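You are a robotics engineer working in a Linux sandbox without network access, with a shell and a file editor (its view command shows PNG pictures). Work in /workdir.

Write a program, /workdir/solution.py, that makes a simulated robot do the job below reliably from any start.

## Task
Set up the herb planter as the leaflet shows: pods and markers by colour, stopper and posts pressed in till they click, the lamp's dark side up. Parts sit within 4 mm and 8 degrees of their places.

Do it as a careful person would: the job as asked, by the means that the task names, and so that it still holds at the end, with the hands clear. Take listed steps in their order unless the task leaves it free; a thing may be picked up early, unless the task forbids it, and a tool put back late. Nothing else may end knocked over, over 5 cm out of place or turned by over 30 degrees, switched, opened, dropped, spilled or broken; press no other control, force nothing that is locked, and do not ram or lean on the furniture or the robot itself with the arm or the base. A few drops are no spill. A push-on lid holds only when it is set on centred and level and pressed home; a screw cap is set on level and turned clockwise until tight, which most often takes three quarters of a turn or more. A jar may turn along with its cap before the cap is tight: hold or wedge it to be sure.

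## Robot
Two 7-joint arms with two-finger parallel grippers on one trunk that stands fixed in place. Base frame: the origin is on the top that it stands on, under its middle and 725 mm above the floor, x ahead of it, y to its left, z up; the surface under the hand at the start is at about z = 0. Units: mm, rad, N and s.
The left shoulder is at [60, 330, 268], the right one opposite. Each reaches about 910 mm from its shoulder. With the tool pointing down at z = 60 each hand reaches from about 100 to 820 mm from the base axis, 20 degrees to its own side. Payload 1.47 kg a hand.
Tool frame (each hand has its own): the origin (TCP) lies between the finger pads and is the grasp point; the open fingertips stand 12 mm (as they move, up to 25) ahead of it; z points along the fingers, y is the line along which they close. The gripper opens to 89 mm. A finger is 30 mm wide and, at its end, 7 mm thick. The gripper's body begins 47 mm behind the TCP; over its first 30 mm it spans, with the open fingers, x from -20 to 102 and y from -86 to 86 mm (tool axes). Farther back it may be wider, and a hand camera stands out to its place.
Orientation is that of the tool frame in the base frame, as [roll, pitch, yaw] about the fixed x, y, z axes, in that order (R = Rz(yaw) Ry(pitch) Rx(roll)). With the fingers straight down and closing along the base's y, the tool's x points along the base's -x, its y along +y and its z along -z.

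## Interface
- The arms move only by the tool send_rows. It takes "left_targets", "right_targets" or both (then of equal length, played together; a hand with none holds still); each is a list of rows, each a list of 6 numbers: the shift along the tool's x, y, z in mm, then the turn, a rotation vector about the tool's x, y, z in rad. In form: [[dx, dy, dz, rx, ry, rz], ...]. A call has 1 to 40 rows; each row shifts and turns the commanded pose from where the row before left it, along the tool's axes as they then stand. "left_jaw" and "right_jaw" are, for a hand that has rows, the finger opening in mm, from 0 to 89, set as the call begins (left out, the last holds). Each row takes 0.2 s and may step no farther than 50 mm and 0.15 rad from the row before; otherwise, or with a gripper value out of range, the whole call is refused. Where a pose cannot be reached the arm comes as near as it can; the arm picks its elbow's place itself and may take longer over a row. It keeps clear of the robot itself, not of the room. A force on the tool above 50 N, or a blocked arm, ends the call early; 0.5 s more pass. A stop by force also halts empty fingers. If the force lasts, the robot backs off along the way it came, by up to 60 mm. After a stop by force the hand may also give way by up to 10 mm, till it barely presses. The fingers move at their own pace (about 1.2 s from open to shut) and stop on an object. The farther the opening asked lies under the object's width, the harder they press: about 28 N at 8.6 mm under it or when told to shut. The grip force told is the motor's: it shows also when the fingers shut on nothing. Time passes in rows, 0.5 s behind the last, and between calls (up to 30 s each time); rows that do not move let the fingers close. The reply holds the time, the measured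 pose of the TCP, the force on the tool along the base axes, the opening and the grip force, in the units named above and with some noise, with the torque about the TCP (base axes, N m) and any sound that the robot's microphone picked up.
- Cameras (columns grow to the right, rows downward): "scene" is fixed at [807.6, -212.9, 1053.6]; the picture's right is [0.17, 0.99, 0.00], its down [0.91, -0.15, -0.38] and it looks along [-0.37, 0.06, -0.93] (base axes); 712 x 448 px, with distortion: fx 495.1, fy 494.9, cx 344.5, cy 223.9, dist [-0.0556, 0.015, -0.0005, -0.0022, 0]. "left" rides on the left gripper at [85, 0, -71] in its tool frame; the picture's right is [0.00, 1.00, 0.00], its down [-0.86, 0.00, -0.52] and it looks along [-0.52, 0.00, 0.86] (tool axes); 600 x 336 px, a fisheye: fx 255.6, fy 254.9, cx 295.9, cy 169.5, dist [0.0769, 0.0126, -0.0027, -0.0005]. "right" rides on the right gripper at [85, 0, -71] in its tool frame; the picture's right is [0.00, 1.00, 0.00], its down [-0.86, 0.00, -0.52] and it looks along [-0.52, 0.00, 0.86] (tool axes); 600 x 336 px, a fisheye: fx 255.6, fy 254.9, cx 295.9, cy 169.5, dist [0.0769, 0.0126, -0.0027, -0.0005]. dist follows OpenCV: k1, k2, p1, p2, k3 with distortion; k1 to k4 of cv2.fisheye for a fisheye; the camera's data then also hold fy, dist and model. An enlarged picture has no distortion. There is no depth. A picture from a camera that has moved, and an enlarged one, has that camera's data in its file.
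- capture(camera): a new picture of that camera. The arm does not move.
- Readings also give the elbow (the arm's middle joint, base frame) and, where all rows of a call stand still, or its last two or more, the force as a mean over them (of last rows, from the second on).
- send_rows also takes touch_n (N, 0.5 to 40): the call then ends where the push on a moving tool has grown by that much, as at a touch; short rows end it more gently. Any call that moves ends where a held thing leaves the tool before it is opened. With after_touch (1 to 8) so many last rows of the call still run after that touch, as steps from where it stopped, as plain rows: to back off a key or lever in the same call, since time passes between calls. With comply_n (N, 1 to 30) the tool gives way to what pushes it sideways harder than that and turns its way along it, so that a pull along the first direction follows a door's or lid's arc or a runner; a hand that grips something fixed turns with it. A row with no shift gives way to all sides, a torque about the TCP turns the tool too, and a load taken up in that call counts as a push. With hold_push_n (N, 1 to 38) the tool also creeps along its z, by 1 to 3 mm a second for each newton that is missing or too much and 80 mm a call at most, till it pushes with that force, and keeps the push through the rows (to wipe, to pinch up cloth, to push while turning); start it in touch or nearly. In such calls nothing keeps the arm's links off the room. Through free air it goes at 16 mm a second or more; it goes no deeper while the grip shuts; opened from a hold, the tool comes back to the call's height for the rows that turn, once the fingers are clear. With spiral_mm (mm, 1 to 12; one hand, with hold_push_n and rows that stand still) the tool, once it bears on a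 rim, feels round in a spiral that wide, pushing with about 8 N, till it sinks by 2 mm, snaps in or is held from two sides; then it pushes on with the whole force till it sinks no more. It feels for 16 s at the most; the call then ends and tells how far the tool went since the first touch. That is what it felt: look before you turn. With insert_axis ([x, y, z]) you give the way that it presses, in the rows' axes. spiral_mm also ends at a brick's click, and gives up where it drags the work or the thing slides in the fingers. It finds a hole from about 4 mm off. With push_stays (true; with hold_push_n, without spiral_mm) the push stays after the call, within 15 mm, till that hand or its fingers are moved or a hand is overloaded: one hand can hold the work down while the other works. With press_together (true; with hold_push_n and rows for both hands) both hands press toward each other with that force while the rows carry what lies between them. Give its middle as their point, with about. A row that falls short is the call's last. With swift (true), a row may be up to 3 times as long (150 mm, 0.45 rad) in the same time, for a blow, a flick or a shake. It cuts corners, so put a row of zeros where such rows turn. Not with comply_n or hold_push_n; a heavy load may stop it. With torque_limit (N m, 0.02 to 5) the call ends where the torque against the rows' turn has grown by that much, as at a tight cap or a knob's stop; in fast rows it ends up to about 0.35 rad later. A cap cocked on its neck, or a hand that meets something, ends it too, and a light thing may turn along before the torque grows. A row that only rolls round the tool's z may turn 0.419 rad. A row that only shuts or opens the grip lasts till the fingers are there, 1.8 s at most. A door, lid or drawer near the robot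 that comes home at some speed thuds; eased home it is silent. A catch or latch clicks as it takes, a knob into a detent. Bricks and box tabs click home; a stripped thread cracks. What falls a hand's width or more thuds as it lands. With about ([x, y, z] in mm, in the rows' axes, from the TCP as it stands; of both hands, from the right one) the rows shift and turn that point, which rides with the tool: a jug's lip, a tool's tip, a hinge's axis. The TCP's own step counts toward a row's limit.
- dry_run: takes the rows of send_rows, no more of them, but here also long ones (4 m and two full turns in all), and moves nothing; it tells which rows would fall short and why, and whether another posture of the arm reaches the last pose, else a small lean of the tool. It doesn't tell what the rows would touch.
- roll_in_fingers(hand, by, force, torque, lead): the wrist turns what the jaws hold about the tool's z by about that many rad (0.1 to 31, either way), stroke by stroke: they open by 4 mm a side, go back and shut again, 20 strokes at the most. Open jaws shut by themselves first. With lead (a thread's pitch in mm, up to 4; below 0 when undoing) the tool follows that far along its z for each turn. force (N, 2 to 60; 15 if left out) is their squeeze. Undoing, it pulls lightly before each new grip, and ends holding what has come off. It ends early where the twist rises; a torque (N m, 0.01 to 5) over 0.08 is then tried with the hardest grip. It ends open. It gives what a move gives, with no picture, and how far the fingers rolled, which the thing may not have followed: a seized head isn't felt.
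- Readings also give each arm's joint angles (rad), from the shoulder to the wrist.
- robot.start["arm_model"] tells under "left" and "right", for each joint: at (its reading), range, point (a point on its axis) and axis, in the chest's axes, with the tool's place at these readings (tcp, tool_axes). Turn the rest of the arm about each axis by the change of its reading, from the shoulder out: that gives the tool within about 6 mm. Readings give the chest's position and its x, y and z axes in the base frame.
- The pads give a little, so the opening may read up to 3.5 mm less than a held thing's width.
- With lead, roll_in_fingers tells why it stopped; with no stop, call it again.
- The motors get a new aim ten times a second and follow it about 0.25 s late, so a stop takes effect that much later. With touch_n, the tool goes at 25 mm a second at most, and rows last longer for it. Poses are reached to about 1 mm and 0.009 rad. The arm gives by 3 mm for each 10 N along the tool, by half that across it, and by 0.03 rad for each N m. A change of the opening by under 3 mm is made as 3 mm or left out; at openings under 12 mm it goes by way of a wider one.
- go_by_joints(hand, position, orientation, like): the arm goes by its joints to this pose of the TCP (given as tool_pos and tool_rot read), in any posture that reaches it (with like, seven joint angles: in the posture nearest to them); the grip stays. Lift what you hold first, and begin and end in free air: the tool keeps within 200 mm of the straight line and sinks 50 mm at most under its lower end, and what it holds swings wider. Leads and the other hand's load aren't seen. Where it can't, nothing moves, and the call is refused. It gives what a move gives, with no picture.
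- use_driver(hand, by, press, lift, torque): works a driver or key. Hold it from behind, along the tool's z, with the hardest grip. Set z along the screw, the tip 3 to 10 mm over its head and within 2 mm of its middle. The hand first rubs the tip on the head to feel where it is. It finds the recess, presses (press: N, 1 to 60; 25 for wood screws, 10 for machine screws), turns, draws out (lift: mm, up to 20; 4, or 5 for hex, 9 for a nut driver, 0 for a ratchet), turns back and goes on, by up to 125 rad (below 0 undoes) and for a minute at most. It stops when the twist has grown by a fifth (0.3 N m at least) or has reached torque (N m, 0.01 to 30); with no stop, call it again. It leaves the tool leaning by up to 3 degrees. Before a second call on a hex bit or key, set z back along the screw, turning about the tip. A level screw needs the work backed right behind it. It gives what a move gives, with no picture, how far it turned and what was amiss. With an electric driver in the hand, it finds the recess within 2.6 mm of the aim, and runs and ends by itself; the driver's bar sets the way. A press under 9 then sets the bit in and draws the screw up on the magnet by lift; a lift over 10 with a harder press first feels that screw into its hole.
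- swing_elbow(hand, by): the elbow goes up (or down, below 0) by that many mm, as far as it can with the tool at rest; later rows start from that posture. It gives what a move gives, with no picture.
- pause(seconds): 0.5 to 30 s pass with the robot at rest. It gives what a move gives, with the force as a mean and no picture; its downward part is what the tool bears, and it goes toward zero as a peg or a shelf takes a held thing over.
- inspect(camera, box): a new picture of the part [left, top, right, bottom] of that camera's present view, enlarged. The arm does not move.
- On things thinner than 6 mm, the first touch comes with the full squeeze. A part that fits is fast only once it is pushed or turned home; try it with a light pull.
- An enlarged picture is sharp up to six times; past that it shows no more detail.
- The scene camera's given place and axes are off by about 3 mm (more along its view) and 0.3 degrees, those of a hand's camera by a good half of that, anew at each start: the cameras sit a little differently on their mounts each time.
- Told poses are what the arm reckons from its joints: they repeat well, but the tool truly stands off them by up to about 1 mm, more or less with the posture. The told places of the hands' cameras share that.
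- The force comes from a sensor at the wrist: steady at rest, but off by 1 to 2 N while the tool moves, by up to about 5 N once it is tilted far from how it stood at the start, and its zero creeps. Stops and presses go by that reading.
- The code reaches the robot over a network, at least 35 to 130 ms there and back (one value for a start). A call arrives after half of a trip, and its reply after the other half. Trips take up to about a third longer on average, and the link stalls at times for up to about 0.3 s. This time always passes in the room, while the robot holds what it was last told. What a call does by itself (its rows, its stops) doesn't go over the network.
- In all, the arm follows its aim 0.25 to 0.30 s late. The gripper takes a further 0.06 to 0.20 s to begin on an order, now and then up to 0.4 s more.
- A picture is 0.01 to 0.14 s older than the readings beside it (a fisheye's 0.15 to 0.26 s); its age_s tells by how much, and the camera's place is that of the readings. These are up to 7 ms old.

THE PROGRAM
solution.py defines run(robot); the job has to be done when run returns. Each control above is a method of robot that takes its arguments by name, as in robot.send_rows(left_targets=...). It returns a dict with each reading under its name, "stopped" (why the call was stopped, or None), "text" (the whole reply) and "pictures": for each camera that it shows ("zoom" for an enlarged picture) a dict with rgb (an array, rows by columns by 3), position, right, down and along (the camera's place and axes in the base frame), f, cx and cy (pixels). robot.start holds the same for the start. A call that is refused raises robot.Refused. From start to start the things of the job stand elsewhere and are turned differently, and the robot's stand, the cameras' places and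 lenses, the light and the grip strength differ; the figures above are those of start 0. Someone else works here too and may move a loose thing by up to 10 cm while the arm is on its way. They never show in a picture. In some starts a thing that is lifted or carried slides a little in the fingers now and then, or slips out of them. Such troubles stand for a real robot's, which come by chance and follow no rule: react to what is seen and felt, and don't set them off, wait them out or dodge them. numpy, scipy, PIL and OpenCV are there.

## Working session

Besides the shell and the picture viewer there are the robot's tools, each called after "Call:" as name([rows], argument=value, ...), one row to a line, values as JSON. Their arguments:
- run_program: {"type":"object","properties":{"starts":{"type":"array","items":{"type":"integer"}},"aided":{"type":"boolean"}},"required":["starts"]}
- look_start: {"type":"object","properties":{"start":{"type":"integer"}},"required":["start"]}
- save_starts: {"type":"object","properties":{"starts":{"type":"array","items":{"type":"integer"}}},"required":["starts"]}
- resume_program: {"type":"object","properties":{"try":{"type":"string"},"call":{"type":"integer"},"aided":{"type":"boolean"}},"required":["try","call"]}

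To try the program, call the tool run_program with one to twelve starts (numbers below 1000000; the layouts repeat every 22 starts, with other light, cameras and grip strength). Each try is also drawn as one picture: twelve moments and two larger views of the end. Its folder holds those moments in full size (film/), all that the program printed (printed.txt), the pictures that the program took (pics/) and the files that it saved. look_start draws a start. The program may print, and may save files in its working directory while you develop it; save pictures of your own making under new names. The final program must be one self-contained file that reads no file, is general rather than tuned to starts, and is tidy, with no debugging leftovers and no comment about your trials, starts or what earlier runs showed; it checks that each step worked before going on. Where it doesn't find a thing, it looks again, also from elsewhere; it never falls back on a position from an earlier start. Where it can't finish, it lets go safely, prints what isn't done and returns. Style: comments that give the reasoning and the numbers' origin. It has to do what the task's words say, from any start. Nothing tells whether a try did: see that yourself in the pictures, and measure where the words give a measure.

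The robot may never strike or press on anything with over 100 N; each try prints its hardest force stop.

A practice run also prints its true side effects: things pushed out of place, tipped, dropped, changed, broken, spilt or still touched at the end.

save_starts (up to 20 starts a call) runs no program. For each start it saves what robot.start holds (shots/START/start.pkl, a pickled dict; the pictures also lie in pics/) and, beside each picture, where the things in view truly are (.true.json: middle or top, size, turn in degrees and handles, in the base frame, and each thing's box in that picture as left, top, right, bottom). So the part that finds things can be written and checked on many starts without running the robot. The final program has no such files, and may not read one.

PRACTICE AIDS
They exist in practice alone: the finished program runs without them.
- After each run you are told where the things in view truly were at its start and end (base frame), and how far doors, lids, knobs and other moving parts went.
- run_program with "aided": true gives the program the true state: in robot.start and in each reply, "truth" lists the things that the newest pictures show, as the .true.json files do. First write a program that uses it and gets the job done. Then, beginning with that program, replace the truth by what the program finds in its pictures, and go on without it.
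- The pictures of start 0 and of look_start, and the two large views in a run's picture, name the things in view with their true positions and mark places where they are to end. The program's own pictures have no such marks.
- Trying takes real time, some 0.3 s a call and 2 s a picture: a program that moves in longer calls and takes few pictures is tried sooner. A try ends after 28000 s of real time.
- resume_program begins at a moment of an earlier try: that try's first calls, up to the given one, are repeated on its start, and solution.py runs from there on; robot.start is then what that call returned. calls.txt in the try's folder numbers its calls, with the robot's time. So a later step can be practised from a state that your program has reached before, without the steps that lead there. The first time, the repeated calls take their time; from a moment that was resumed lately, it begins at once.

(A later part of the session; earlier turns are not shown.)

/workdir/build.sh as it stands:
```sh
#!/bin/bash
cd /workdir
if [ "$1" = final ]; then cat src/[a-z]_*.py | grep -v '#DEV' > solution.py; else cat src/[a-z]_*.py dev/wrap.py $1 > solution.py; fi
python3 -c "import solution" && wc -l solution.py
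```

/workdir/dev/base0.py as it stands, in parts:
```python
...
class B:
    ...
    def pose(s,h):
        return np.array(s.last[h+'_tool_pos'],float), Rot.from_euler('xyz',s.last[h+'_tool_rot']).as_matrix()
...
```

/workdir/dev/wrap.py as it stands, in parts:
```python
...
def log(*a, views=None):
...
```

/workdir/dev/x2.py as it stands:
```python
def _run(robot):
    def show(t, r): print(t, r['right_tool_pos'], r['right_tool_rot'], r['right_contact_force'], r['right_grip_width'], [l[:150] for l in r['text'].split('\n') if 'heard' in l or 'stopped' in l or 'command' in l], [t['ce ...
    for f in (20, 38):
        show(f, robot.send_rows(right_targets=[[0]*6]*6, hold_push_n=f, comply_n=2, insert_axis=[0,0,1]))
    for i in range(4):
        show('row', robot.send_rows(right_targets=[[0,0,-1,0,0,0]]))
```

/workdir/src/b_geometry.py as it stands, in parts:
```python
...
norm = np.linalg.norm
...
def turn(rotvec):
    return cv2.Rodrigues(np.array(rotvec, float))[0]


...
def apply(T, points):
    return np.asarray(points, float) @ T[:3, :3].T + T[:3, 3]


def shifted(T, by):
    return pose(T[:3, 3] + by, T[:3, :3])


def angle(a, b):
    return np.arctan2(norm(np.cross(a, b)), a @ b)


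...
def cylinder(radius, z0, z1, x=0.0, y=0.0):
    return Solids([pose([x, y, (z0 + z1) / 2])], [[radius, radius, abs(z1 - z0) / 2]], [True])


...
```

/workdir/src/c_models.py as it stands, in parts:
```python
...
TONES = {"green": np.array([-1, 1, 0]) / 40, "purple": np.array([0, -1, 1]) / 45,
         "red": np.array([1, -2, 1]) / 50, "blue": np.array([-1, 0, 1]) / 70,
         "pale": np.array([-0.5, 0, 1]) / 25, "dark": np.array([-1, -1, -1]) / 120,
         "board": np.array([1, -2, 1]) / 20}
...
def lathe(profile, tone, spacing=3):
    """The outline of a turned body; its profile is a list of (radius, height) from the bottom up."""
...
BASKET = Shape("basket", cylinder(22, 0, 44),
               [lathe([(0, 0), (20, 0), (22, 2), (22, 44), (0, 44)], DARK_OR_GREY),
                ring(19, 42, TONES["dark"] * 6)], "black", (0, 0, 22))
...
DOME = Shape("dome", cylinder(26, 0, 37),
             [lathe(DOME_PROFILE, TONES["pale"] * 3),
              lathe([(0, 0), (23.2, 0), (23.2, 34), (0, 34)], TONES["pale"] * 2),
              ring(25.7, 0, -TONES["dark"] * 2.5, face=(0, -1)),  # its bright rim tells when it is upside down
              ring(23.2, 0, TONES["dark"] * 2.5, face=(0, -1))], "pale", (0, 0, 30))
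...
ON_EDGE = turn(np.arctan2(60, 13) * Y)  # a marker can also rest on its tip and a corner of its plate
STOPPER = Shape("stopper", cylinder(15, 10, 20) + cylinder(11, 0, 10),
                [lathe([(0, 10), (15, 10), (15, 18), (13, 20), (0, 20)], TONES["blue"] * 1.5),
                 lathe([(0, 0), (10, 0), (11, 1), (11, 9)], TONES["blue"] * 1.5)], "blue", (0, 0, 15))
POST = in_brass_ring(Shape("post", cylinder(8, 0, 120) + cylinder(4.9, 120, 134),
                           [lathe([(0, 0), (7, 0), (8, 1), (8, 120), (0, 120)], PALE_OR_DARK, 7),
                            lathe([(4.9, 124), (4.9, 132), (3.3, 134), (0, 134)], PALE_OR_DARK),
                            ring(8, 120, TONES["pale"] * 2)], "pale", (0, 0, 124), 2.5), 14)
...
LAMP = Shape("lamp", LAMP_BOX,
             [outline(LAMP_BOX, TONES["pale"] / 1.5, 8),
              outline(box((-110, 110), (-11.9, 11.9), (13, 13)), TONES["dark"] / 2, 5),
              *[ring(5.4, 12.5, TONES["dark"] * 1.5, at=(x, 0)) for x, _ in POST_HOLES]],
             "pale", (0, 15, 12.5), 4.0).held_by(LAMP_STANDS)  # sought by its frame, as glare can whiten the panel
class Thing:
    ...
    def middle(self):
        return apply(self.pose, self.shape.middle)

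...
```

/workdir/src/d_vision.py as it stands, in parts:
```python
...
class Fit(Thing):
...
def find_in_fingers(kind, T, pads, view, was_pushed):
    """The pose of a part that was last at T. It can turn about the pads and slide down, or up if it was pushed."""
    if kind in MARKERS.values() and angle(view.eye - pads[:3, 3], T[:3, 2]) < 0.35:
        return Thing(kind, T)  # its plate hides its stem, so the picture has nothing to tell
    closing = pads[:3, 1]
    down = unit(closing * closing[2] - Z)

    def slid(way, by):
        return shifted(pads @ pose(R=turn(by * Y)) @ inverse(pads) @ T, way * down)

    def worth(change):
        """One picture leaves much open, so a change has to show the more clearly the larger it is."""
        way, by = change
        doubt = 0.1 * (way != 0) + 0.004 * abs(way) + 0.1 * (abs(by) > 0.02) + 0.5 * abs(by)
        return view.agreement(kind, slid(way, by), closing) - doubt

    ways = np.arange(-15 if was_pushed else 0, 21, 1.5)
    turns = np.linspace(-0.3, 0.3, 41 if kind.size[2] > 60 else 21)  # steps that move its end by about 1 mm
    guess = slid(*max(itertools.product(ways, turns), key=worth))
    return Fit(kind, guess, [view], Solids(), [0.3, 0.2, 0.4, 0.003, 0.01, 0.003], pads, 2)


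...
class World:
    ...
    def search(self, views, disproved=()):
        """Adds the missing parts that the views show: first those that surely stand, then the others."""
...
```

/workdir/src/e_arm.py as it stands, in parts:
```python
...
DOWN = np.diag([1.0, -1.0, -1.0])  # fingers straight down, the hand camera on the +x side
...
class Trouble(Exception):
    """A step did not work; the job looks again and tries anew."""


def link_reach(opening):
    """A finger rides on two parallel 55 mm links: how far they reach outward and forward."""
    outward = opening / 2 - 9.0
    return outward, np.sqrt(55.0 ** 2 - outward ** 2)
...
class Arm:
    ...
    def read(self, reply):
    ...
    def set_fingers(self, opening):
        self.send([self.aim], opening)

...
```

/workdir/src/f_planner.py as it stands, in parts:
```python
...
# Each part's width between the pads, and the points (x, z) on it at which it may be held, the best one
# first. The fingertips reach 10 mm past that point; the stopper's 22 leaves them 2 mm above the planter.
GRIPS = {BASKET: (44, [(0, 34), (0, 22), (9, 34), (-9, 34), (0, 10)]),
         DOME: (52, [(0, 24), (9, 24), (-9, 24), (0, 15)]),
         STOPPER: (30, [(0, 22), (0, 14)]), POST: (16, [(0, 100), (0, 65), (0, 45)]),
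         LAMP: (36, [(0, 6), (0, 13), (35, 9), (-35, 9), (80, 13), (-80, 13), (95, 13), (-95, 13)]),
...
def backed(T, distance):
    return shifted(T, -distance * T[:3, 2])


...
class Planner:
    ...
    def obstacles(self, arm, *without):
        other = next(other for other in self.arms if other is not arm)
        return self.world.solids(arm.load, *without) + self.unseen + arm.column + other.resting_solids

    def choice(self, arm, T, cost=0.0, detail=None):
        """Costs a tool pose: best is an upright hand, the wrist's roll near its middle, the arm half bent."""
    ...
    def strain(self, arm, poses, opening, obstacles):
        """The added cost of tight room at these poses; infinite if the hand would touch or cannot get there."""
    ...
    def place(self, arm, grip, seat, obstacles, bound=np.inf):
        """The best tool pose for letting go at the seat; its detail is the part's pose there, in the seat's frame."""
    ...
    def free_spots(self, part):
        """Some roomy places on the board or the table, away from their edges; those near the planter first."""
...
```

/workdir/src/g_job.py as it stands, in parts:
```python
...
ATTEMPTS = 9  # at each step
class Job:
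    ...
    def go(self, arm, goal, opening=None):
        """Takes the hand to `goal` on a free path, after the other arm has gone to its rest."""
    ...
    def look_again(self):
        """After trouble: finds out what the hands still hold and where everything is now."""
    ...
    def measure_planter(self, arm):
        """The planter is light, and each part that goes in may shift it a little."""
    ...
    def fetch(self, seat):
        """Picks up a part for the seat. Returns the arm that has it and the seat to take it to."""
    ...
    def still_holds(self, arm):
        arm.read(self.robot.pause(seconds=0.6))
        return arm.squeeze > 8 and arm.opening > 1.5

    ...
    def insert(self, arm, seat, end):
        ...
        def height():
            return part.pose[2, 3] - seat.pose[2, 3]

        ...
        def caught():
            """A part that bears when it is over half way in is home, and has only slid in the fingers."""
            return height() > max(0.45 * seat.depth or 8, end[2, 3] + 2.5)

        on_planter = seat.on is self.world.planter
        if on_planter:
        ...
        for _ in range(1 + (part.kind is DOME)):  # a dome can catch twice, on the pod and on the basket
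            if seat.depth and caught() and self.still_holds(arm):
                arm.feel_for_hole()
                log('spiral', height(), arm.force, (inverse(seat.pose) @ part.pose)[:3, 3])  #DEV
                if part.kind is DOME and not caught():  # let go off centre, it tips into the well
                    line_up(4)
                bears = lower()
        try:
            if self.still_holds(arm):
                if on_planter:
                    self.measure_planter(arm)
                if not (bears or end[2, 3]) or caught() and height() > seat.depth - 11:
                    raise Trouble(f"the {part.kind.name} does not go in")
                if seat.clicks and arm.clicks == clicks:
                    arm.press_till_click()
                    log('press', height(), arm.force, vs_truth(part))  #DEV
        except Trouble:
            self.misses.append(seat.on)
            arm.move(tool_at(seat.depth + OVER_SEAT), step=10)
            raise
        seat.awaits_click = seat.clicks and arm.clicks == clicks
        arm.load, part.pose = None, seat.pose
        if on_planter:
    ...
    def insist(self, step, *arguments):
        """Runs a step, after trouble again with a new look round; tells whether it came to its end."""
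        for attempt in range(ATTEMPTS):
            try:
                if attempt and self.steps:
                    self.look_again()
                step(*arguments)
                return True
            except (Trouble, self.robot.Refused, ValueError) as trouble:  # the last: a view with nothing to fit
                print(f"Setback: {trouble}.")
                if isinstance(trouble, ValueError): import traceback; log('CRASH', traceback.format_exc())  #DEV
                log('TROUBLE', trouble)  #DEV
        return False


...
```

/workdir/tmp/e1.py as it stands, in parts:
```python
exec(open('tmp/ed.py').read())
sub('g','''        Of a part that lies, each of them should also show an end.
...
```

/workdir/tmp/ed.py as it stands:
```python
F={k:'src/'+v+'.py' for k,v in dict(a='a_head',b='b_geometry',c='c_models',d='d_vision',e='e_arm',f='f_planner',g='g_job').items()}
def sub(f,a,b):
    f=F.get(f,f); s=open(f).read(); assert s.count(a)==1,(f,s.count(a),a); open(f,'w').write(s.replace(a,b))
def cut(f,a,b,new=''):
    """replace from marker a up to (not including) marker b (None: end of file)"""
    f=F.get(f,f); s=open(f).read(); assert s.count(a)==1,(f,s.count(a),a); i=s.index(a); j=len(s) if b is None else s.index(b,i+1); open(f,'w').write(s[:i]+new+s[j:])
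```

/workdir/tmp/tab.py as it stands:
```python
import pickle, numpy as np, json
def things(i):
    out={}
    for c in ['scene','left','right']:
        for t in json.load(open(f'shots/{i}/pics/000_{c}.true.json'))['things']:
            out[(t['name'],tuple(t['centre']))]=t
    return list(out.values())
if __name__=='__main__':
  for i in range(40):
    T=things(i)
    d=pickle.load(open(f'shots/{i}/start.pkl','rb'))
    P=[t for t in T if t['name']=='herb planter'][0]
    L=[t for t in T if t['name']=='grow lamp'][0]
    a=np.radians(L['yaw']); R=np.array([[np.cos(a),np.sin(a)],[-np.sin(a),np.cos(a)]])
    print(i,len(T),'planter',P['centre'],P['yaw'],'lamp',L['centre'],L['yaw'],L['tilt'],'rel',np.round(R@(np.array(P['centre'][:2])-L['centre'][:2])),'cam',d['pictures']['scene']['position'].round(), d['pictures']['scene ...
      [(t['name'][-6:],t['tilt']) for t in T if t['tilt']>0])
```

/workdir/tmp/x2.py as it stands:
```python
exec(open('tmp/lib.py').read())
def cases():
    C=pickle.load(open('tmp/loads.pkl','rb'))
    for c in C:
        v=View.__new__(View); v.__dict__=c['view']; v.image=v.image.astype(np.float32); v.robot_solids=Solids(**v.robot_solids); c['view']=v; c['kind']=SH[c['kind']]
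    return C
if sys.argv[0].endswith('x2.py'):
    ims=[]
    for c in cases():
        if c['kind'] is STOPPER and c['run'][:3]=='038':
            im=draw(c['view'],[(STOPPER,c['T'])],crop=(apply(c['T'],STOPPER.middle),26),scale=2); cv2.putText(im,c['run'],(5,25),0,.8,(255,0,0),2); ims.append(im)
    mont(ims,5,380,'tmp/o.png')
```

View /workdir/tmp/o.png

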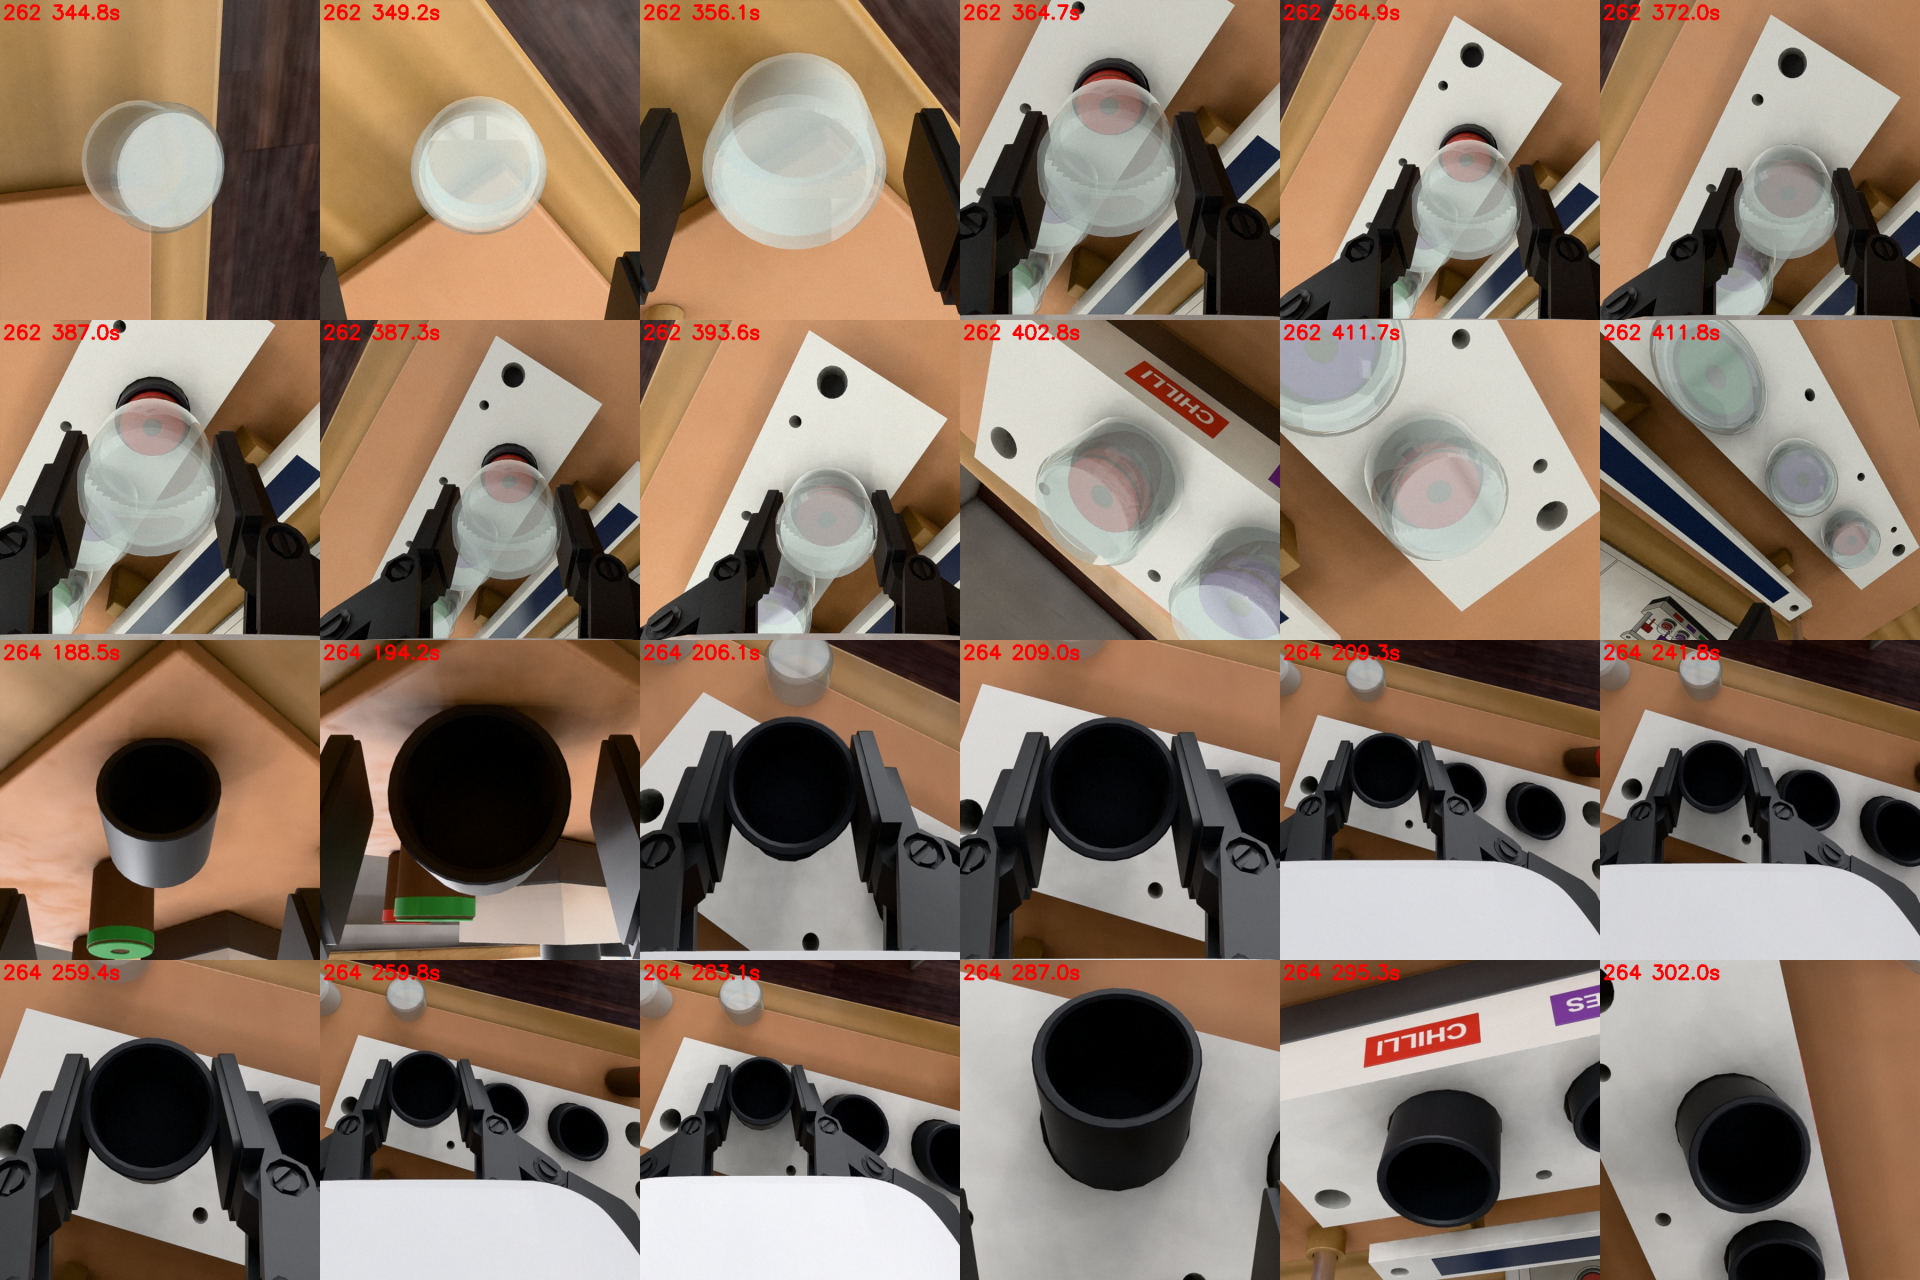

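```bash
cd /workdir && python3 - <<'E'
import glob,re,collections
H=collections.defaultdict(list)
for f in sorted(glob.glob('/workdir/runs/*/log.txt')):
    r=f.split('/')[-2]
    if int(r[:3])<14 or 32<=int(r[:3])<=34: continue
    kind=None; L=open(f).read().split('\n'); stage=False
    for i,l in enumerate(L):
        if '=====' in l: kind=l.split()[-1]
        if ' plan ' in l: stage='STAGE' in l
        m=re.search(r's down (\S+) (\S+) (\w+) \[.*?\] T\[(.*?)\]',l)
        if m and not stage:
            e,h=float(m.group(1)),float(m.group(2)); dz=float(m.group(4).split()[2])
            H[kind].append((round(h,1),round(h-dz,1),round(e)))
for k,v in H.items():
    print(k,len(v),'(believed/true height)',' '.join(f'{a}/{b}'+(f'(e{e})' if e else '') for a,b,e in sorted(v) if max(a,b)>e+2.2))
E
```

```text
basket 292 (believed/true height) 10.9/16.2(e11) 13.6/19.8(e13) 17.0/18.7(e16) 26.3/26.9(e19) 26.3/27.2(e19) 26.6/26.6(e19) 26.6/26.7(e11) 26.7/26.8(e14) 26.8/26.8(e10) 26.9/26.7(e14) 26.9/27.0(e10) 26.9/27.7(e11) 27.0/26.9(e10) 27.1/27.0(e10) 27.2/26.8(e14) 27.2/26.9(e14) 27.2/27.8(e10) 27.3/26.7(e14) 27.3/26.9(e14) 27.3/27.6(e10) 27.4/26.6(e11) 27.4/27.1(e10) 27.5/27.6(e14) 27.6/27.8(e10) 27.7/27.7(e10) 27.8/27.8(e10) 27.9/27.9(e10) 27.9/28.1(e10) 28.2/27.7(e14) 28.2/27.9(e14) 29.0/28.1(e19) 29.0/30.0(e14) 29.1/29.7(e15) 29.2/30.9(e14) 29.3/29.6(e20) 29.3/29.7(e11) 29.6/29.8(e10)
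pod 277 (believed/true height) 35.5/35.2(e12)
dome 297 (believed/true height) -7.4/31.5 -7.4/32.5 -7.4/36.5 -7.2/29.1 -7.2/32.3 -7.2/33.3 -7.0/32.5 -7.0/37.5 -6.9/32.2 -6.9/33.5 -6.9/33.5 -6.8/34.2 -6.6/30.2 -6.6/35.0 -6.5/32.5 -6.2/37.5 5.8/6.3 8.4/11.2 9.7/10.8 9.8/9.9 9.9/10.1 10.1/10.2 10.1/10.4 10.2/10.4 10.2/10.9 10.2/11.1 10.5/11.0 10.5/11.0 10.6/11.3 10.7/10.3 10.7/11.2 10.7/11.5 10.8/10.4 10.9/11.1 10.9/11.3 10.9/11.3 10.9/11.4 11.0/11.1 11.1/11.1 11.2/10.6 11.4/11.0 11.4/12.2 11.5/11.2 11.5/11.4 11.5/11.6 11.6/11.2 11.6/12.3 11.7/11.1 11.7/11.3 11.8/11.2 11.8/12.3 11.9/12.7 12.3/12.3 12.6/12.4 21.2/18.8 21.5/18.9 21.5/19.0 21.8/19.4 21.9/19.3 22.3/18.9 22.7/19.0 23.4/19.0 23.8/19.1
marker 242 (believed/true height) 2.3/-0.3 2.8/-0.1 2.9/-0.1 3.0/-0.1 3.0/0.1 3.3/-0.0 4.5/-0.0 6.4/0.1 29.4/29.9 30.2/30.9 30.3/30.0 30.3/30.8 30.4/30.1 30.5/30.8 30.5/30.9 30.6/31.0 30.7/30.8 30.8/30.7 30.8/30.9 30.9/31.0 31.1/31.1 31.4/31.8
stopper 93 (believed/true height) 1.5/7.7 1.6/2.3 1.6/7.8 2.0/7.7 2.1/7.8 2.2/8.6 2.7/9.0 3.0/8.9 4.1/2.6 4.5/4.8 4.7/5.4 4.8/5.1 5.0/5.3 5.2/5.3 5.2/5.4 5.6/5.8 5.7/5.4 5.8/5.6 5.9/5.8
post 153 (believed/true height) 2.7/-0.3 3.0/-0.4 3.6/-0.4 28.5/29.2 29.2/-28.8 29.4/-28.9 29.5/-28.7 29.8/30.2 30.0/29.7 30.2/0.1 30.9/-0.5 31.3/31.2 32.3/32.8
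lamp 76 (believed/true height) 4.6/0.0 7.1/7.0 8.4/8.4 11.1/11.4 11.6/11.9 11.9/12.3 11.9/12.4 12.1/12.5 12.2/12.3 12.7/13.1 14.7/15.2 14.7/15.3
```

```bash
cd /workdir && cat > tmp/x4.py <<'E'
exec(open('tmp/x2.py').read())
import collections
rng=np.random.default_rng(0); E=collections.defaultdict(list)
for c in cases():
    k,T,v=c['kind'],c['T'],c['view']
    if c['run'][:3]!='038' or (len(sys.argv)>1 and sys.argv[1] not in k.name): continue
    if norm(apply(c['found'],k.points)-apply(T,k.points),axis=1).max()>1.5 and k is POST: continue
    if c['truth'] and abs(np.degrees(angle(T[:3,2],Z))-c['truth']['tilt'])>5: continue
    pads=backed(c['tool'],-12)
    for s in (0,0,0,2,3.5,6):
        G=shifted(T,s*Z+rng.normal(0,.6)*pads[:3,0]); f=find_in_fingers(k,G,pads,v,False)
        E[k.name.split()[-1],s].append((f.middle[2]-apply(T,k.middle)[2],np.degrees(angle(f.pose[:3,2],T[:3,2])),getattr(f,'share',1)))
for key,e in sorted(E.items()):
    e=np.array(e); print(key,len(e),'dz',np.percentile(e[:,0],[0,50,100]),'n>2.5:',(abs(e[:,0])>2.5).sum(),'turn>2.5:',(e[:,1]>2.5).sum(),'share %.2f'%e[:,2].mean())
E
python3 tmp/x4.py > tmp/a.txt; python3 - <<'E'
exec(open('tmp/ed.py').read())
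sub('c','''cylinder(15, 10, 20) + cylinder(11, 0, 10),
                [lathe([(0, 10), (15, 10), (15, 18), (13, 20), (0, 20)], TONES["blue"] * 1.5),
                 lathe([(0, 0), (10, 0), (11, 1), (11, 9)], TONES["blue"] * 1.5)]''','''cylinder(15, 8, 20) + cylinder(10.5, 0, 8),
                [lathe([(0, 8), (15, 8), (15, 18), (13, 20), (0, 20)], TONES["blue"] * 1.5),
                 lathe([(0, 0), (9, 0), (10.5, 1.5), (10.5, 8)], TONES["blue"] * 1.5)]''')
sub('d','''"""The pose of a part that was last at T. It can turn about the pads and slide down, or up if it was pushed."""''',
'''"""The pose of a part that was last at T. It can slide down; if it was pushed, also up, or turn about the pads."""''')
sub('d','''    guess = slid(*max(itertools.product(ways, turns), key=worth))''','''    if not was_pushed and kind is not LAMP:  # only the lamp is long and heavy enough to turn by its weight
        turns = [0.0]
    guess = slid(*max(itertools.product(ways, turns), key=worth))''')
E
python3 tmp/x4.py > tmp/b.txt; paste -d'\n' tmp/a.txt tmp/b.txt | grep -v "marker\|lamp\|post"
```

```text
('basket', 0) 93 dz [-1.83 -0.02  0.9 ] n>2.5: 0 turn>2.5: 2 share 0.72
('basket', 0) 93 dz [-1.83 -0.02  0.9 ] n>2.5: 0 turn>2.5: 0 share 0.72
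('basket', 2) 31 dz [-2.41  0.16  2.03] n>2.5: 0 turn>2.5: 0 share 0.72
('basket', 2) 31 dz [-2.41  0.16  2.03] n>2.5: 0 turn>2.5: 0 share 0.72
('basket', 3.5) 31 dz [-2.39 -0.62  1.02] n>2.5: 0 turn>2.5: 0 share 0.72
('basket', 3.5) 31 dz [-2.39 -0.62  1.02] n>2.5: 0 turn>2.5: 0 share 0.72
('basket', 6) 31 dz [-1.5   0.05  1.43] n>2.5: 0 turn>2.5: 0 share 0.71
('basket', 6) 31 dz [-1.5   0.05  1.43] n>2.5: 0 turn>2.5: 0 share 0.71
('dome', 0) 90 dz [-1.5  -0.07  1.01] n>2.5: 0 turn>2.5: 1 share 0.89
('dome', 0) 90 dz [-1.5  -0.07  1.01] n>2.5: 0 turn>2.5: 0 share 0.89
('dome', 2) 30 dz [-4.64  0.12  1.78] n>2.5: 2 turn>2.5: 0 share 0.88
('dome', 2) 30 dz [-4.64  0.12  1.78] n>2.5: 2 turn>2.5: 0 share 0.88
('dome', 3.5) 30 dz [-1.15  0.36  3.49] n>2.5: 2 turn>2.5: 0 share 0.88
('dome', 3.5) 30 dz [-1.15  0.36  3.49] n>2.5: 2 turn>2.5: 0 share 0.88
('dome', 6) 30 dz [-4.53 -0.18  1.37] n>2.5: 1 turn>2.5: 0 share 0.88
('dome', 6) 30 dz [-4.53 -0.18  1.37] n>2.5: 1 turn>2.5: 0 share 0.88
('pod', 0) 90 dz [-1.39  0.09  0.88] n>2.5: 0 turn>2.5: 0 share 0.74
('pod', 0) 90 dz [-1.39  0.09  0.88] n>2.5: 0 turn>2.5: 0 share 0.74
('pod', 2) 30 dz [-2.38  0.46  1.85] n>2.5: 0 turn>2.5: 0 share 0.74
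('pod', 2) 30 dz [-2.38  0.46  1.85] n>2.5: 0 turn>2.5: 0 share 0.74
('pod', 3.5) 30 dz [-0.78  0.24  1.65] n>2.5: 0 turn>2.5: 0 share 0.74
('pod', 3.5) 30 dz [-0.78  0.24  1.65] n>2.5: 0 turn>2.5: 0 share 0.74
('pod', 6) 30 dz [-1.38  0.14  1.3 ] n>2.5: 0 turn>2.5: 0 share 0.74
('pod', 6) 30 dz [-1.38  0.14  1.3 ] n>2.5: 0 turn>2.5: 0 share 0.74
('stopper', 0) 30 dz [-4.61 -0.09  0.25] n>2.5: 2 turn>2.5: 6 share 0.58
('stopper', 0) 30 dz [-3.26  0.19  0.8 ] n>2.5: 2 turn>2.5: 0 share 0.70
('stopper', 2) 10 dz [-4.06 -0.27  0.47] n>2.5: 1 turn>2.5: 0 share 0.55
('stopper', 2) 10 dz [-3.92  0.32  0.67] n>2.5: 1 turn>2.5: 0 share 0.72
('stopper', 3.5) 10 dz [-7.1   0.39  0.64] n>2.5: 1 turn>2.5: 0 share 0.57
('stopper', 3.5) 10 dz [-4.12  0.54  1.79] n>2.5: 1 turn>2.5: 0 share 0.73
('stopper', 6) 10 dz [-4.47 -0.07  1.29] n>2.5: 1 turn>2.5: 0 share 0.55
('stopper', 6) 10 dz [-3.09  0.12  1.48] n>2.5: 1 turn>2.5: 0 share 0.73
```

```bash
cd /workdir && python3 - <<'E'
exec(open('tmp/ed.py').read())
sub('f',"the stopper's 22 leaves","the stopper's 20 leaves")
sub('f',"STOPPER: (30, [(0, 22), (0, 14)])","STOPPER: (30, [(0, 20), (0, 22), (0, 14)])")
sub('e','''    """A step did not work; the job looks again and tries anew."""
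''','''    """A step did not work; the job looks again and tries anew."""


class Miss(Trouble):
    """A part has not gone in, but is still in the fingers and all else is in its place."""
''')
sub('g','''            """A part that bears when it is over half way in is home, and has only slid in the fingers."""
            return height() > max(0.45 * seat.depth or 8, end[2, 3] + 2.5)
''','''            """A part that bears when it is over half way in is home, and has only slid in the fingers."""
            share = 0.3 if part.kind is DOME else 0.45  # but half way down, a dome meets the basket's rim
            return height() > max(share * seat.depth or 8, end[2, 3] + 2.5)
''')
sub('g','''        try:
            if self.still_holds(arm):
                if on_planter:
                    self.measure_planter(arm)
                if not (bears or end[2, 3]) or caught() and height() > seat.depth - 11:
                    raise Trouble(f"the {part.kind.name} does not go in")
''','''        missed = not (bears or end[2, 3]) or caught() and height() > seat.depth - 11  # from 11 mm on, the hole holds it
        try:
            if self.still_holds(arm):
                if on_planter:
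                    self.measure_planter(arm)
                if missed:
                    raise Miss(f"the {part.kind.name} does not go in")
''')
sub('g','''        for attempt in range(ATTEMPTS):
            try:
                if attempt and self.steps:
                    self.look_again()
''','''        unsure = False
        for _ in range(ATTEMPTS):
            try:
                if unsure and self.steps:
                    self.look_again()
''')
sub('g','''                print(f"Setback: {trouble}.")
''','''                print(f"Setback: {trouble}.")
                unsure = not isinstance(trouble, Miss)
''')
E
ls -la dev; wc -l dev/*.py; cat dev/edge.py; (python3 tmp/t7.py 0 1 2 3 4 5 6 7 8 9 10 > tmp/a.txt 2>&1 & python3 tmp/t7.py 11 12 13 14 15 16 17 18 19 20 21 > tmp/b.txt 2>&1; wait); cat tmp/a.txt tmp/b.txt | cut -c1-220
```

```text
total 56
drwxr-xr-x  2 agent agent 4096 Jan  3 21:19 .
drwxr-xr-x 10 agent agent 4096 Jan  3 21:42 ..
-rw-r--r--  1 agent agent 1841 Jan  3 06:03 base0.py
-rw-r--r--  1 agent agent 1982 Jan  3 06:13 cam0.py
-rw-r--r--  1 agent agent 2961 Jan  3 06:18 collect.py
-rw-r--r--  1 agent agent 1069 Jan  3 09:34 drop.py
-rw-r--r--  1 agent agent  694 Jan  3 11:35 drop2.py
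-rw-r--r--  1 agent agent 1054 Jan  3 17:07 edge.py
-rw-r--r--  1 agent agent  506 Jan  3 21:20 sh.py
-rw-r--r--  1 agent agent 4930 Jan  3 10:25 wrap.py
-rw-r--r--  1 agent agent  768 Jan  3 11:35 x.py
-rw-r--r--  1 agent agent 1252 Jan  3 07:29 x1.py
-rw-r--r--  1 agent agent  521 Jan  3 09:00 x2.py
   35 dev/base0.py
   36 dev/cam0.py
   49 dev/collect.py
   22 dev/drop.py
   11 dev/drop2.py
   18 dev/edge.py
   10 dev/sh.py
   79 dev/wrap.py
   12 dev/x.py
   23 dev/x1.py
    6 dev/x2.py
  301 total
# practice only: lays markers on their edge, forgets them, and lets the job recover
def _run(robot):
    job = Job(robot); job.insist(job.survey); W, P = job.world, job.planner
    job.steps = [s for s in job.steps if s.kind in MARKERS.values()]
    rng = np.random.default_rng(int(np.sum(robot.start['pictures']['scene']['rgb'], dtype=np.int64)))
    for s in job.steps:
        part = next(p for p in W.parts if p.kind is s.kind)
        for _ in range(12):
            rests = P.rests(part, turn(rng.uniform(0, 6.28) * Z) @ ON_EDGE)[:3]
            m = P.transfer(part, rests, 4)
            if m.arm: break
        if m.arm:
            try:
                arm, rest = job.fetch(m.detail.seat); job.insert(arm, *job.carry(arm, rest))
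                log('DROP on edge', part.middle, part.pose[2, :3]); W.forget(part); job.look_again()
            except Trouble as t: log('TROUBLE in set-up', t); job.look_again()
        if not job.insist(job.fill, s): log('GAVE UP', s.kind.name); print('GAVE UP', s.kind.name); break
    job.insist(job.withdraw)
0 R R R j R[basket 2.9 30/60] R R R R R R R R R R R L R 5.3
1 R R R R R R R R R R R R R R R R 6.2
2 R R R j R[basket 3.1 15/75 stage] R R R R R L L L L L R R R R 8.0
3 R R R R R R R R L L L L L L L L 4.4
4 R R R R R R R R L L L L R R R R 4.3
5 R R R R R R R L L L L L R R R R 4.2
6 R R R R R R R R R R R R R R R R 4.5
7 R R R R R R R L L L L L R R R R 4.9
8 R R R R R R R L L L L L R R R R 3.8
9 R R R R[basket 3.3 47/45] R R R R R R R R R R R R R 7.4
10 R R R R L R L L L L L L L L L L 5.7
11 R R R R L L L L L L L L L L L L 4.7
12 R R R R R R R R R R R R R R R R 4.7
13 L[basket 2.3 30/30] j L[basket 3.8 45/45] j L[basket 3.2 45/45] L L L L L L L L R R L L L L 8.7
14 R R R R R R R R L L L L R R R R 5.0
15 R R R R R R R R R R R R R R R R 4.5
16 R R R R R R R R L L L L R R R R 4.2
17 R R R R[basket 2.7 45/45] R L R L L L[dome 1.3 15/15 shift] L L L L L L L 9.4
18 L[basket 2.2 30/30] j L[basket 3.0 45/45] L L[basket 2.9 30/60] L L L L L L L L R R L L L L 10.1
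19 R R j R[basket 2.8 30/60] R R R R R L L L L R R R R 4.7
20 R R R R R R R L L L L L L L R R 3.5
21 R R R R R R R R L R R R R R R R 5.4
```

```bash
cd /workdir && cat dev/drop.py && cat > dev/stop.py <<'E'
# practice only: tumbles the stopper, and spoils first insertions
def _run(robot):
    job = Job(robot); job.insist(job.survey); W, P = job.world, job.planner
    job.steps = [job.steps[i] for i in (0, 12, 13)]
    rng = np.random.default_rng(int(np.sum(robot.start['pictures']['scene']['rgb'], dtype=np.int64)))
    ins, spoil = job.insert, [0]
    def insert(arm, seat, end):
        if spoil[0] and seat.on is W.planter:
            spoil[0] -= 1; end = shifted(end, (8 if seat.kind is not POST else -8) * Y); log('SPOIL')
        ins(arm, seat, end)
    job.insert = insert
    for s in job.steps:
        if s.kind is STOPPER:
            try:
                arm, _ = job.fetch(s); part = arm.load; spot = P.free_spots(part)[0]
                for _ in range(60):
                    T = pose(spot + rng.uniform(70, 100) * Z, turn(rng.uniform(0, 6.3) * Z) @ DOWN @ turn(rng.uniform(.6, 1.0) * Y))
                    if P.choice(arm, T).cost + P.strain(arm, [T], 40, P.obstacles(arm)) < 3: break
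                job.go(arm, T); arm.set_fingers(50); robot.pause(seconds=2); log('DROP', spot); job.look_again()
            except Trouble as t: log('TROUBLE in set-up', t); job.look_again()
        spoil[0] = rng.integers(0, 3) if s.kind is not BASKET else rng.integers(0, 2)
        if not job.insist(job.fill, s): log('GAVE UP', s.kind.name); print('GAVE UP', s.kind.name); break
    job.insist(job.withdraw)
E
./build.sh dev/stop.py
```

```text
# practice only: lets go of some parts on the way, to try the recovery
DROP = dict(WORDS)
_travel = Arm.travel; RNG = [None]; DONE = set()
def _t(self, rise, across, descent, jaw=None):
    if RNG[0] is None: RNG[0] = np.random.default_rng(int(np.sum(self.robot.start['pictures']['scene']['rgb'], dtype=np.int64)))
    rng = RNG[0]
    if self.load:
        w = self.load.kind.name.split()[-1]
        if w not in DONE and rng.random() < DROP.get(w, 0):
            DONE.add(w); rows = [s.tool for s in rise + across]
            n = int(rng.integers(1, min(len(rows), 10) + 1))
            self.send(rows[:n]); log('DROP', w, self.load.middle)
            o = self.opening
            self.set_fingers(min(89, o + 8)); self.set_fingers(0)
            raise Trouble('test drop')
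    return _travel(self, rise, across, descent, jaw)
Arm.travel = _t
def _run(robot):
    job = Job(robot); job.insist(job.survey)
    for s in job.steps:
        if not job.insist(job.fill, s): log('GAVE UP', s.kind.name); print('GAVE UP', s.kind.name); break
    job.insist(job.withdraw)
2166 solution.py
```

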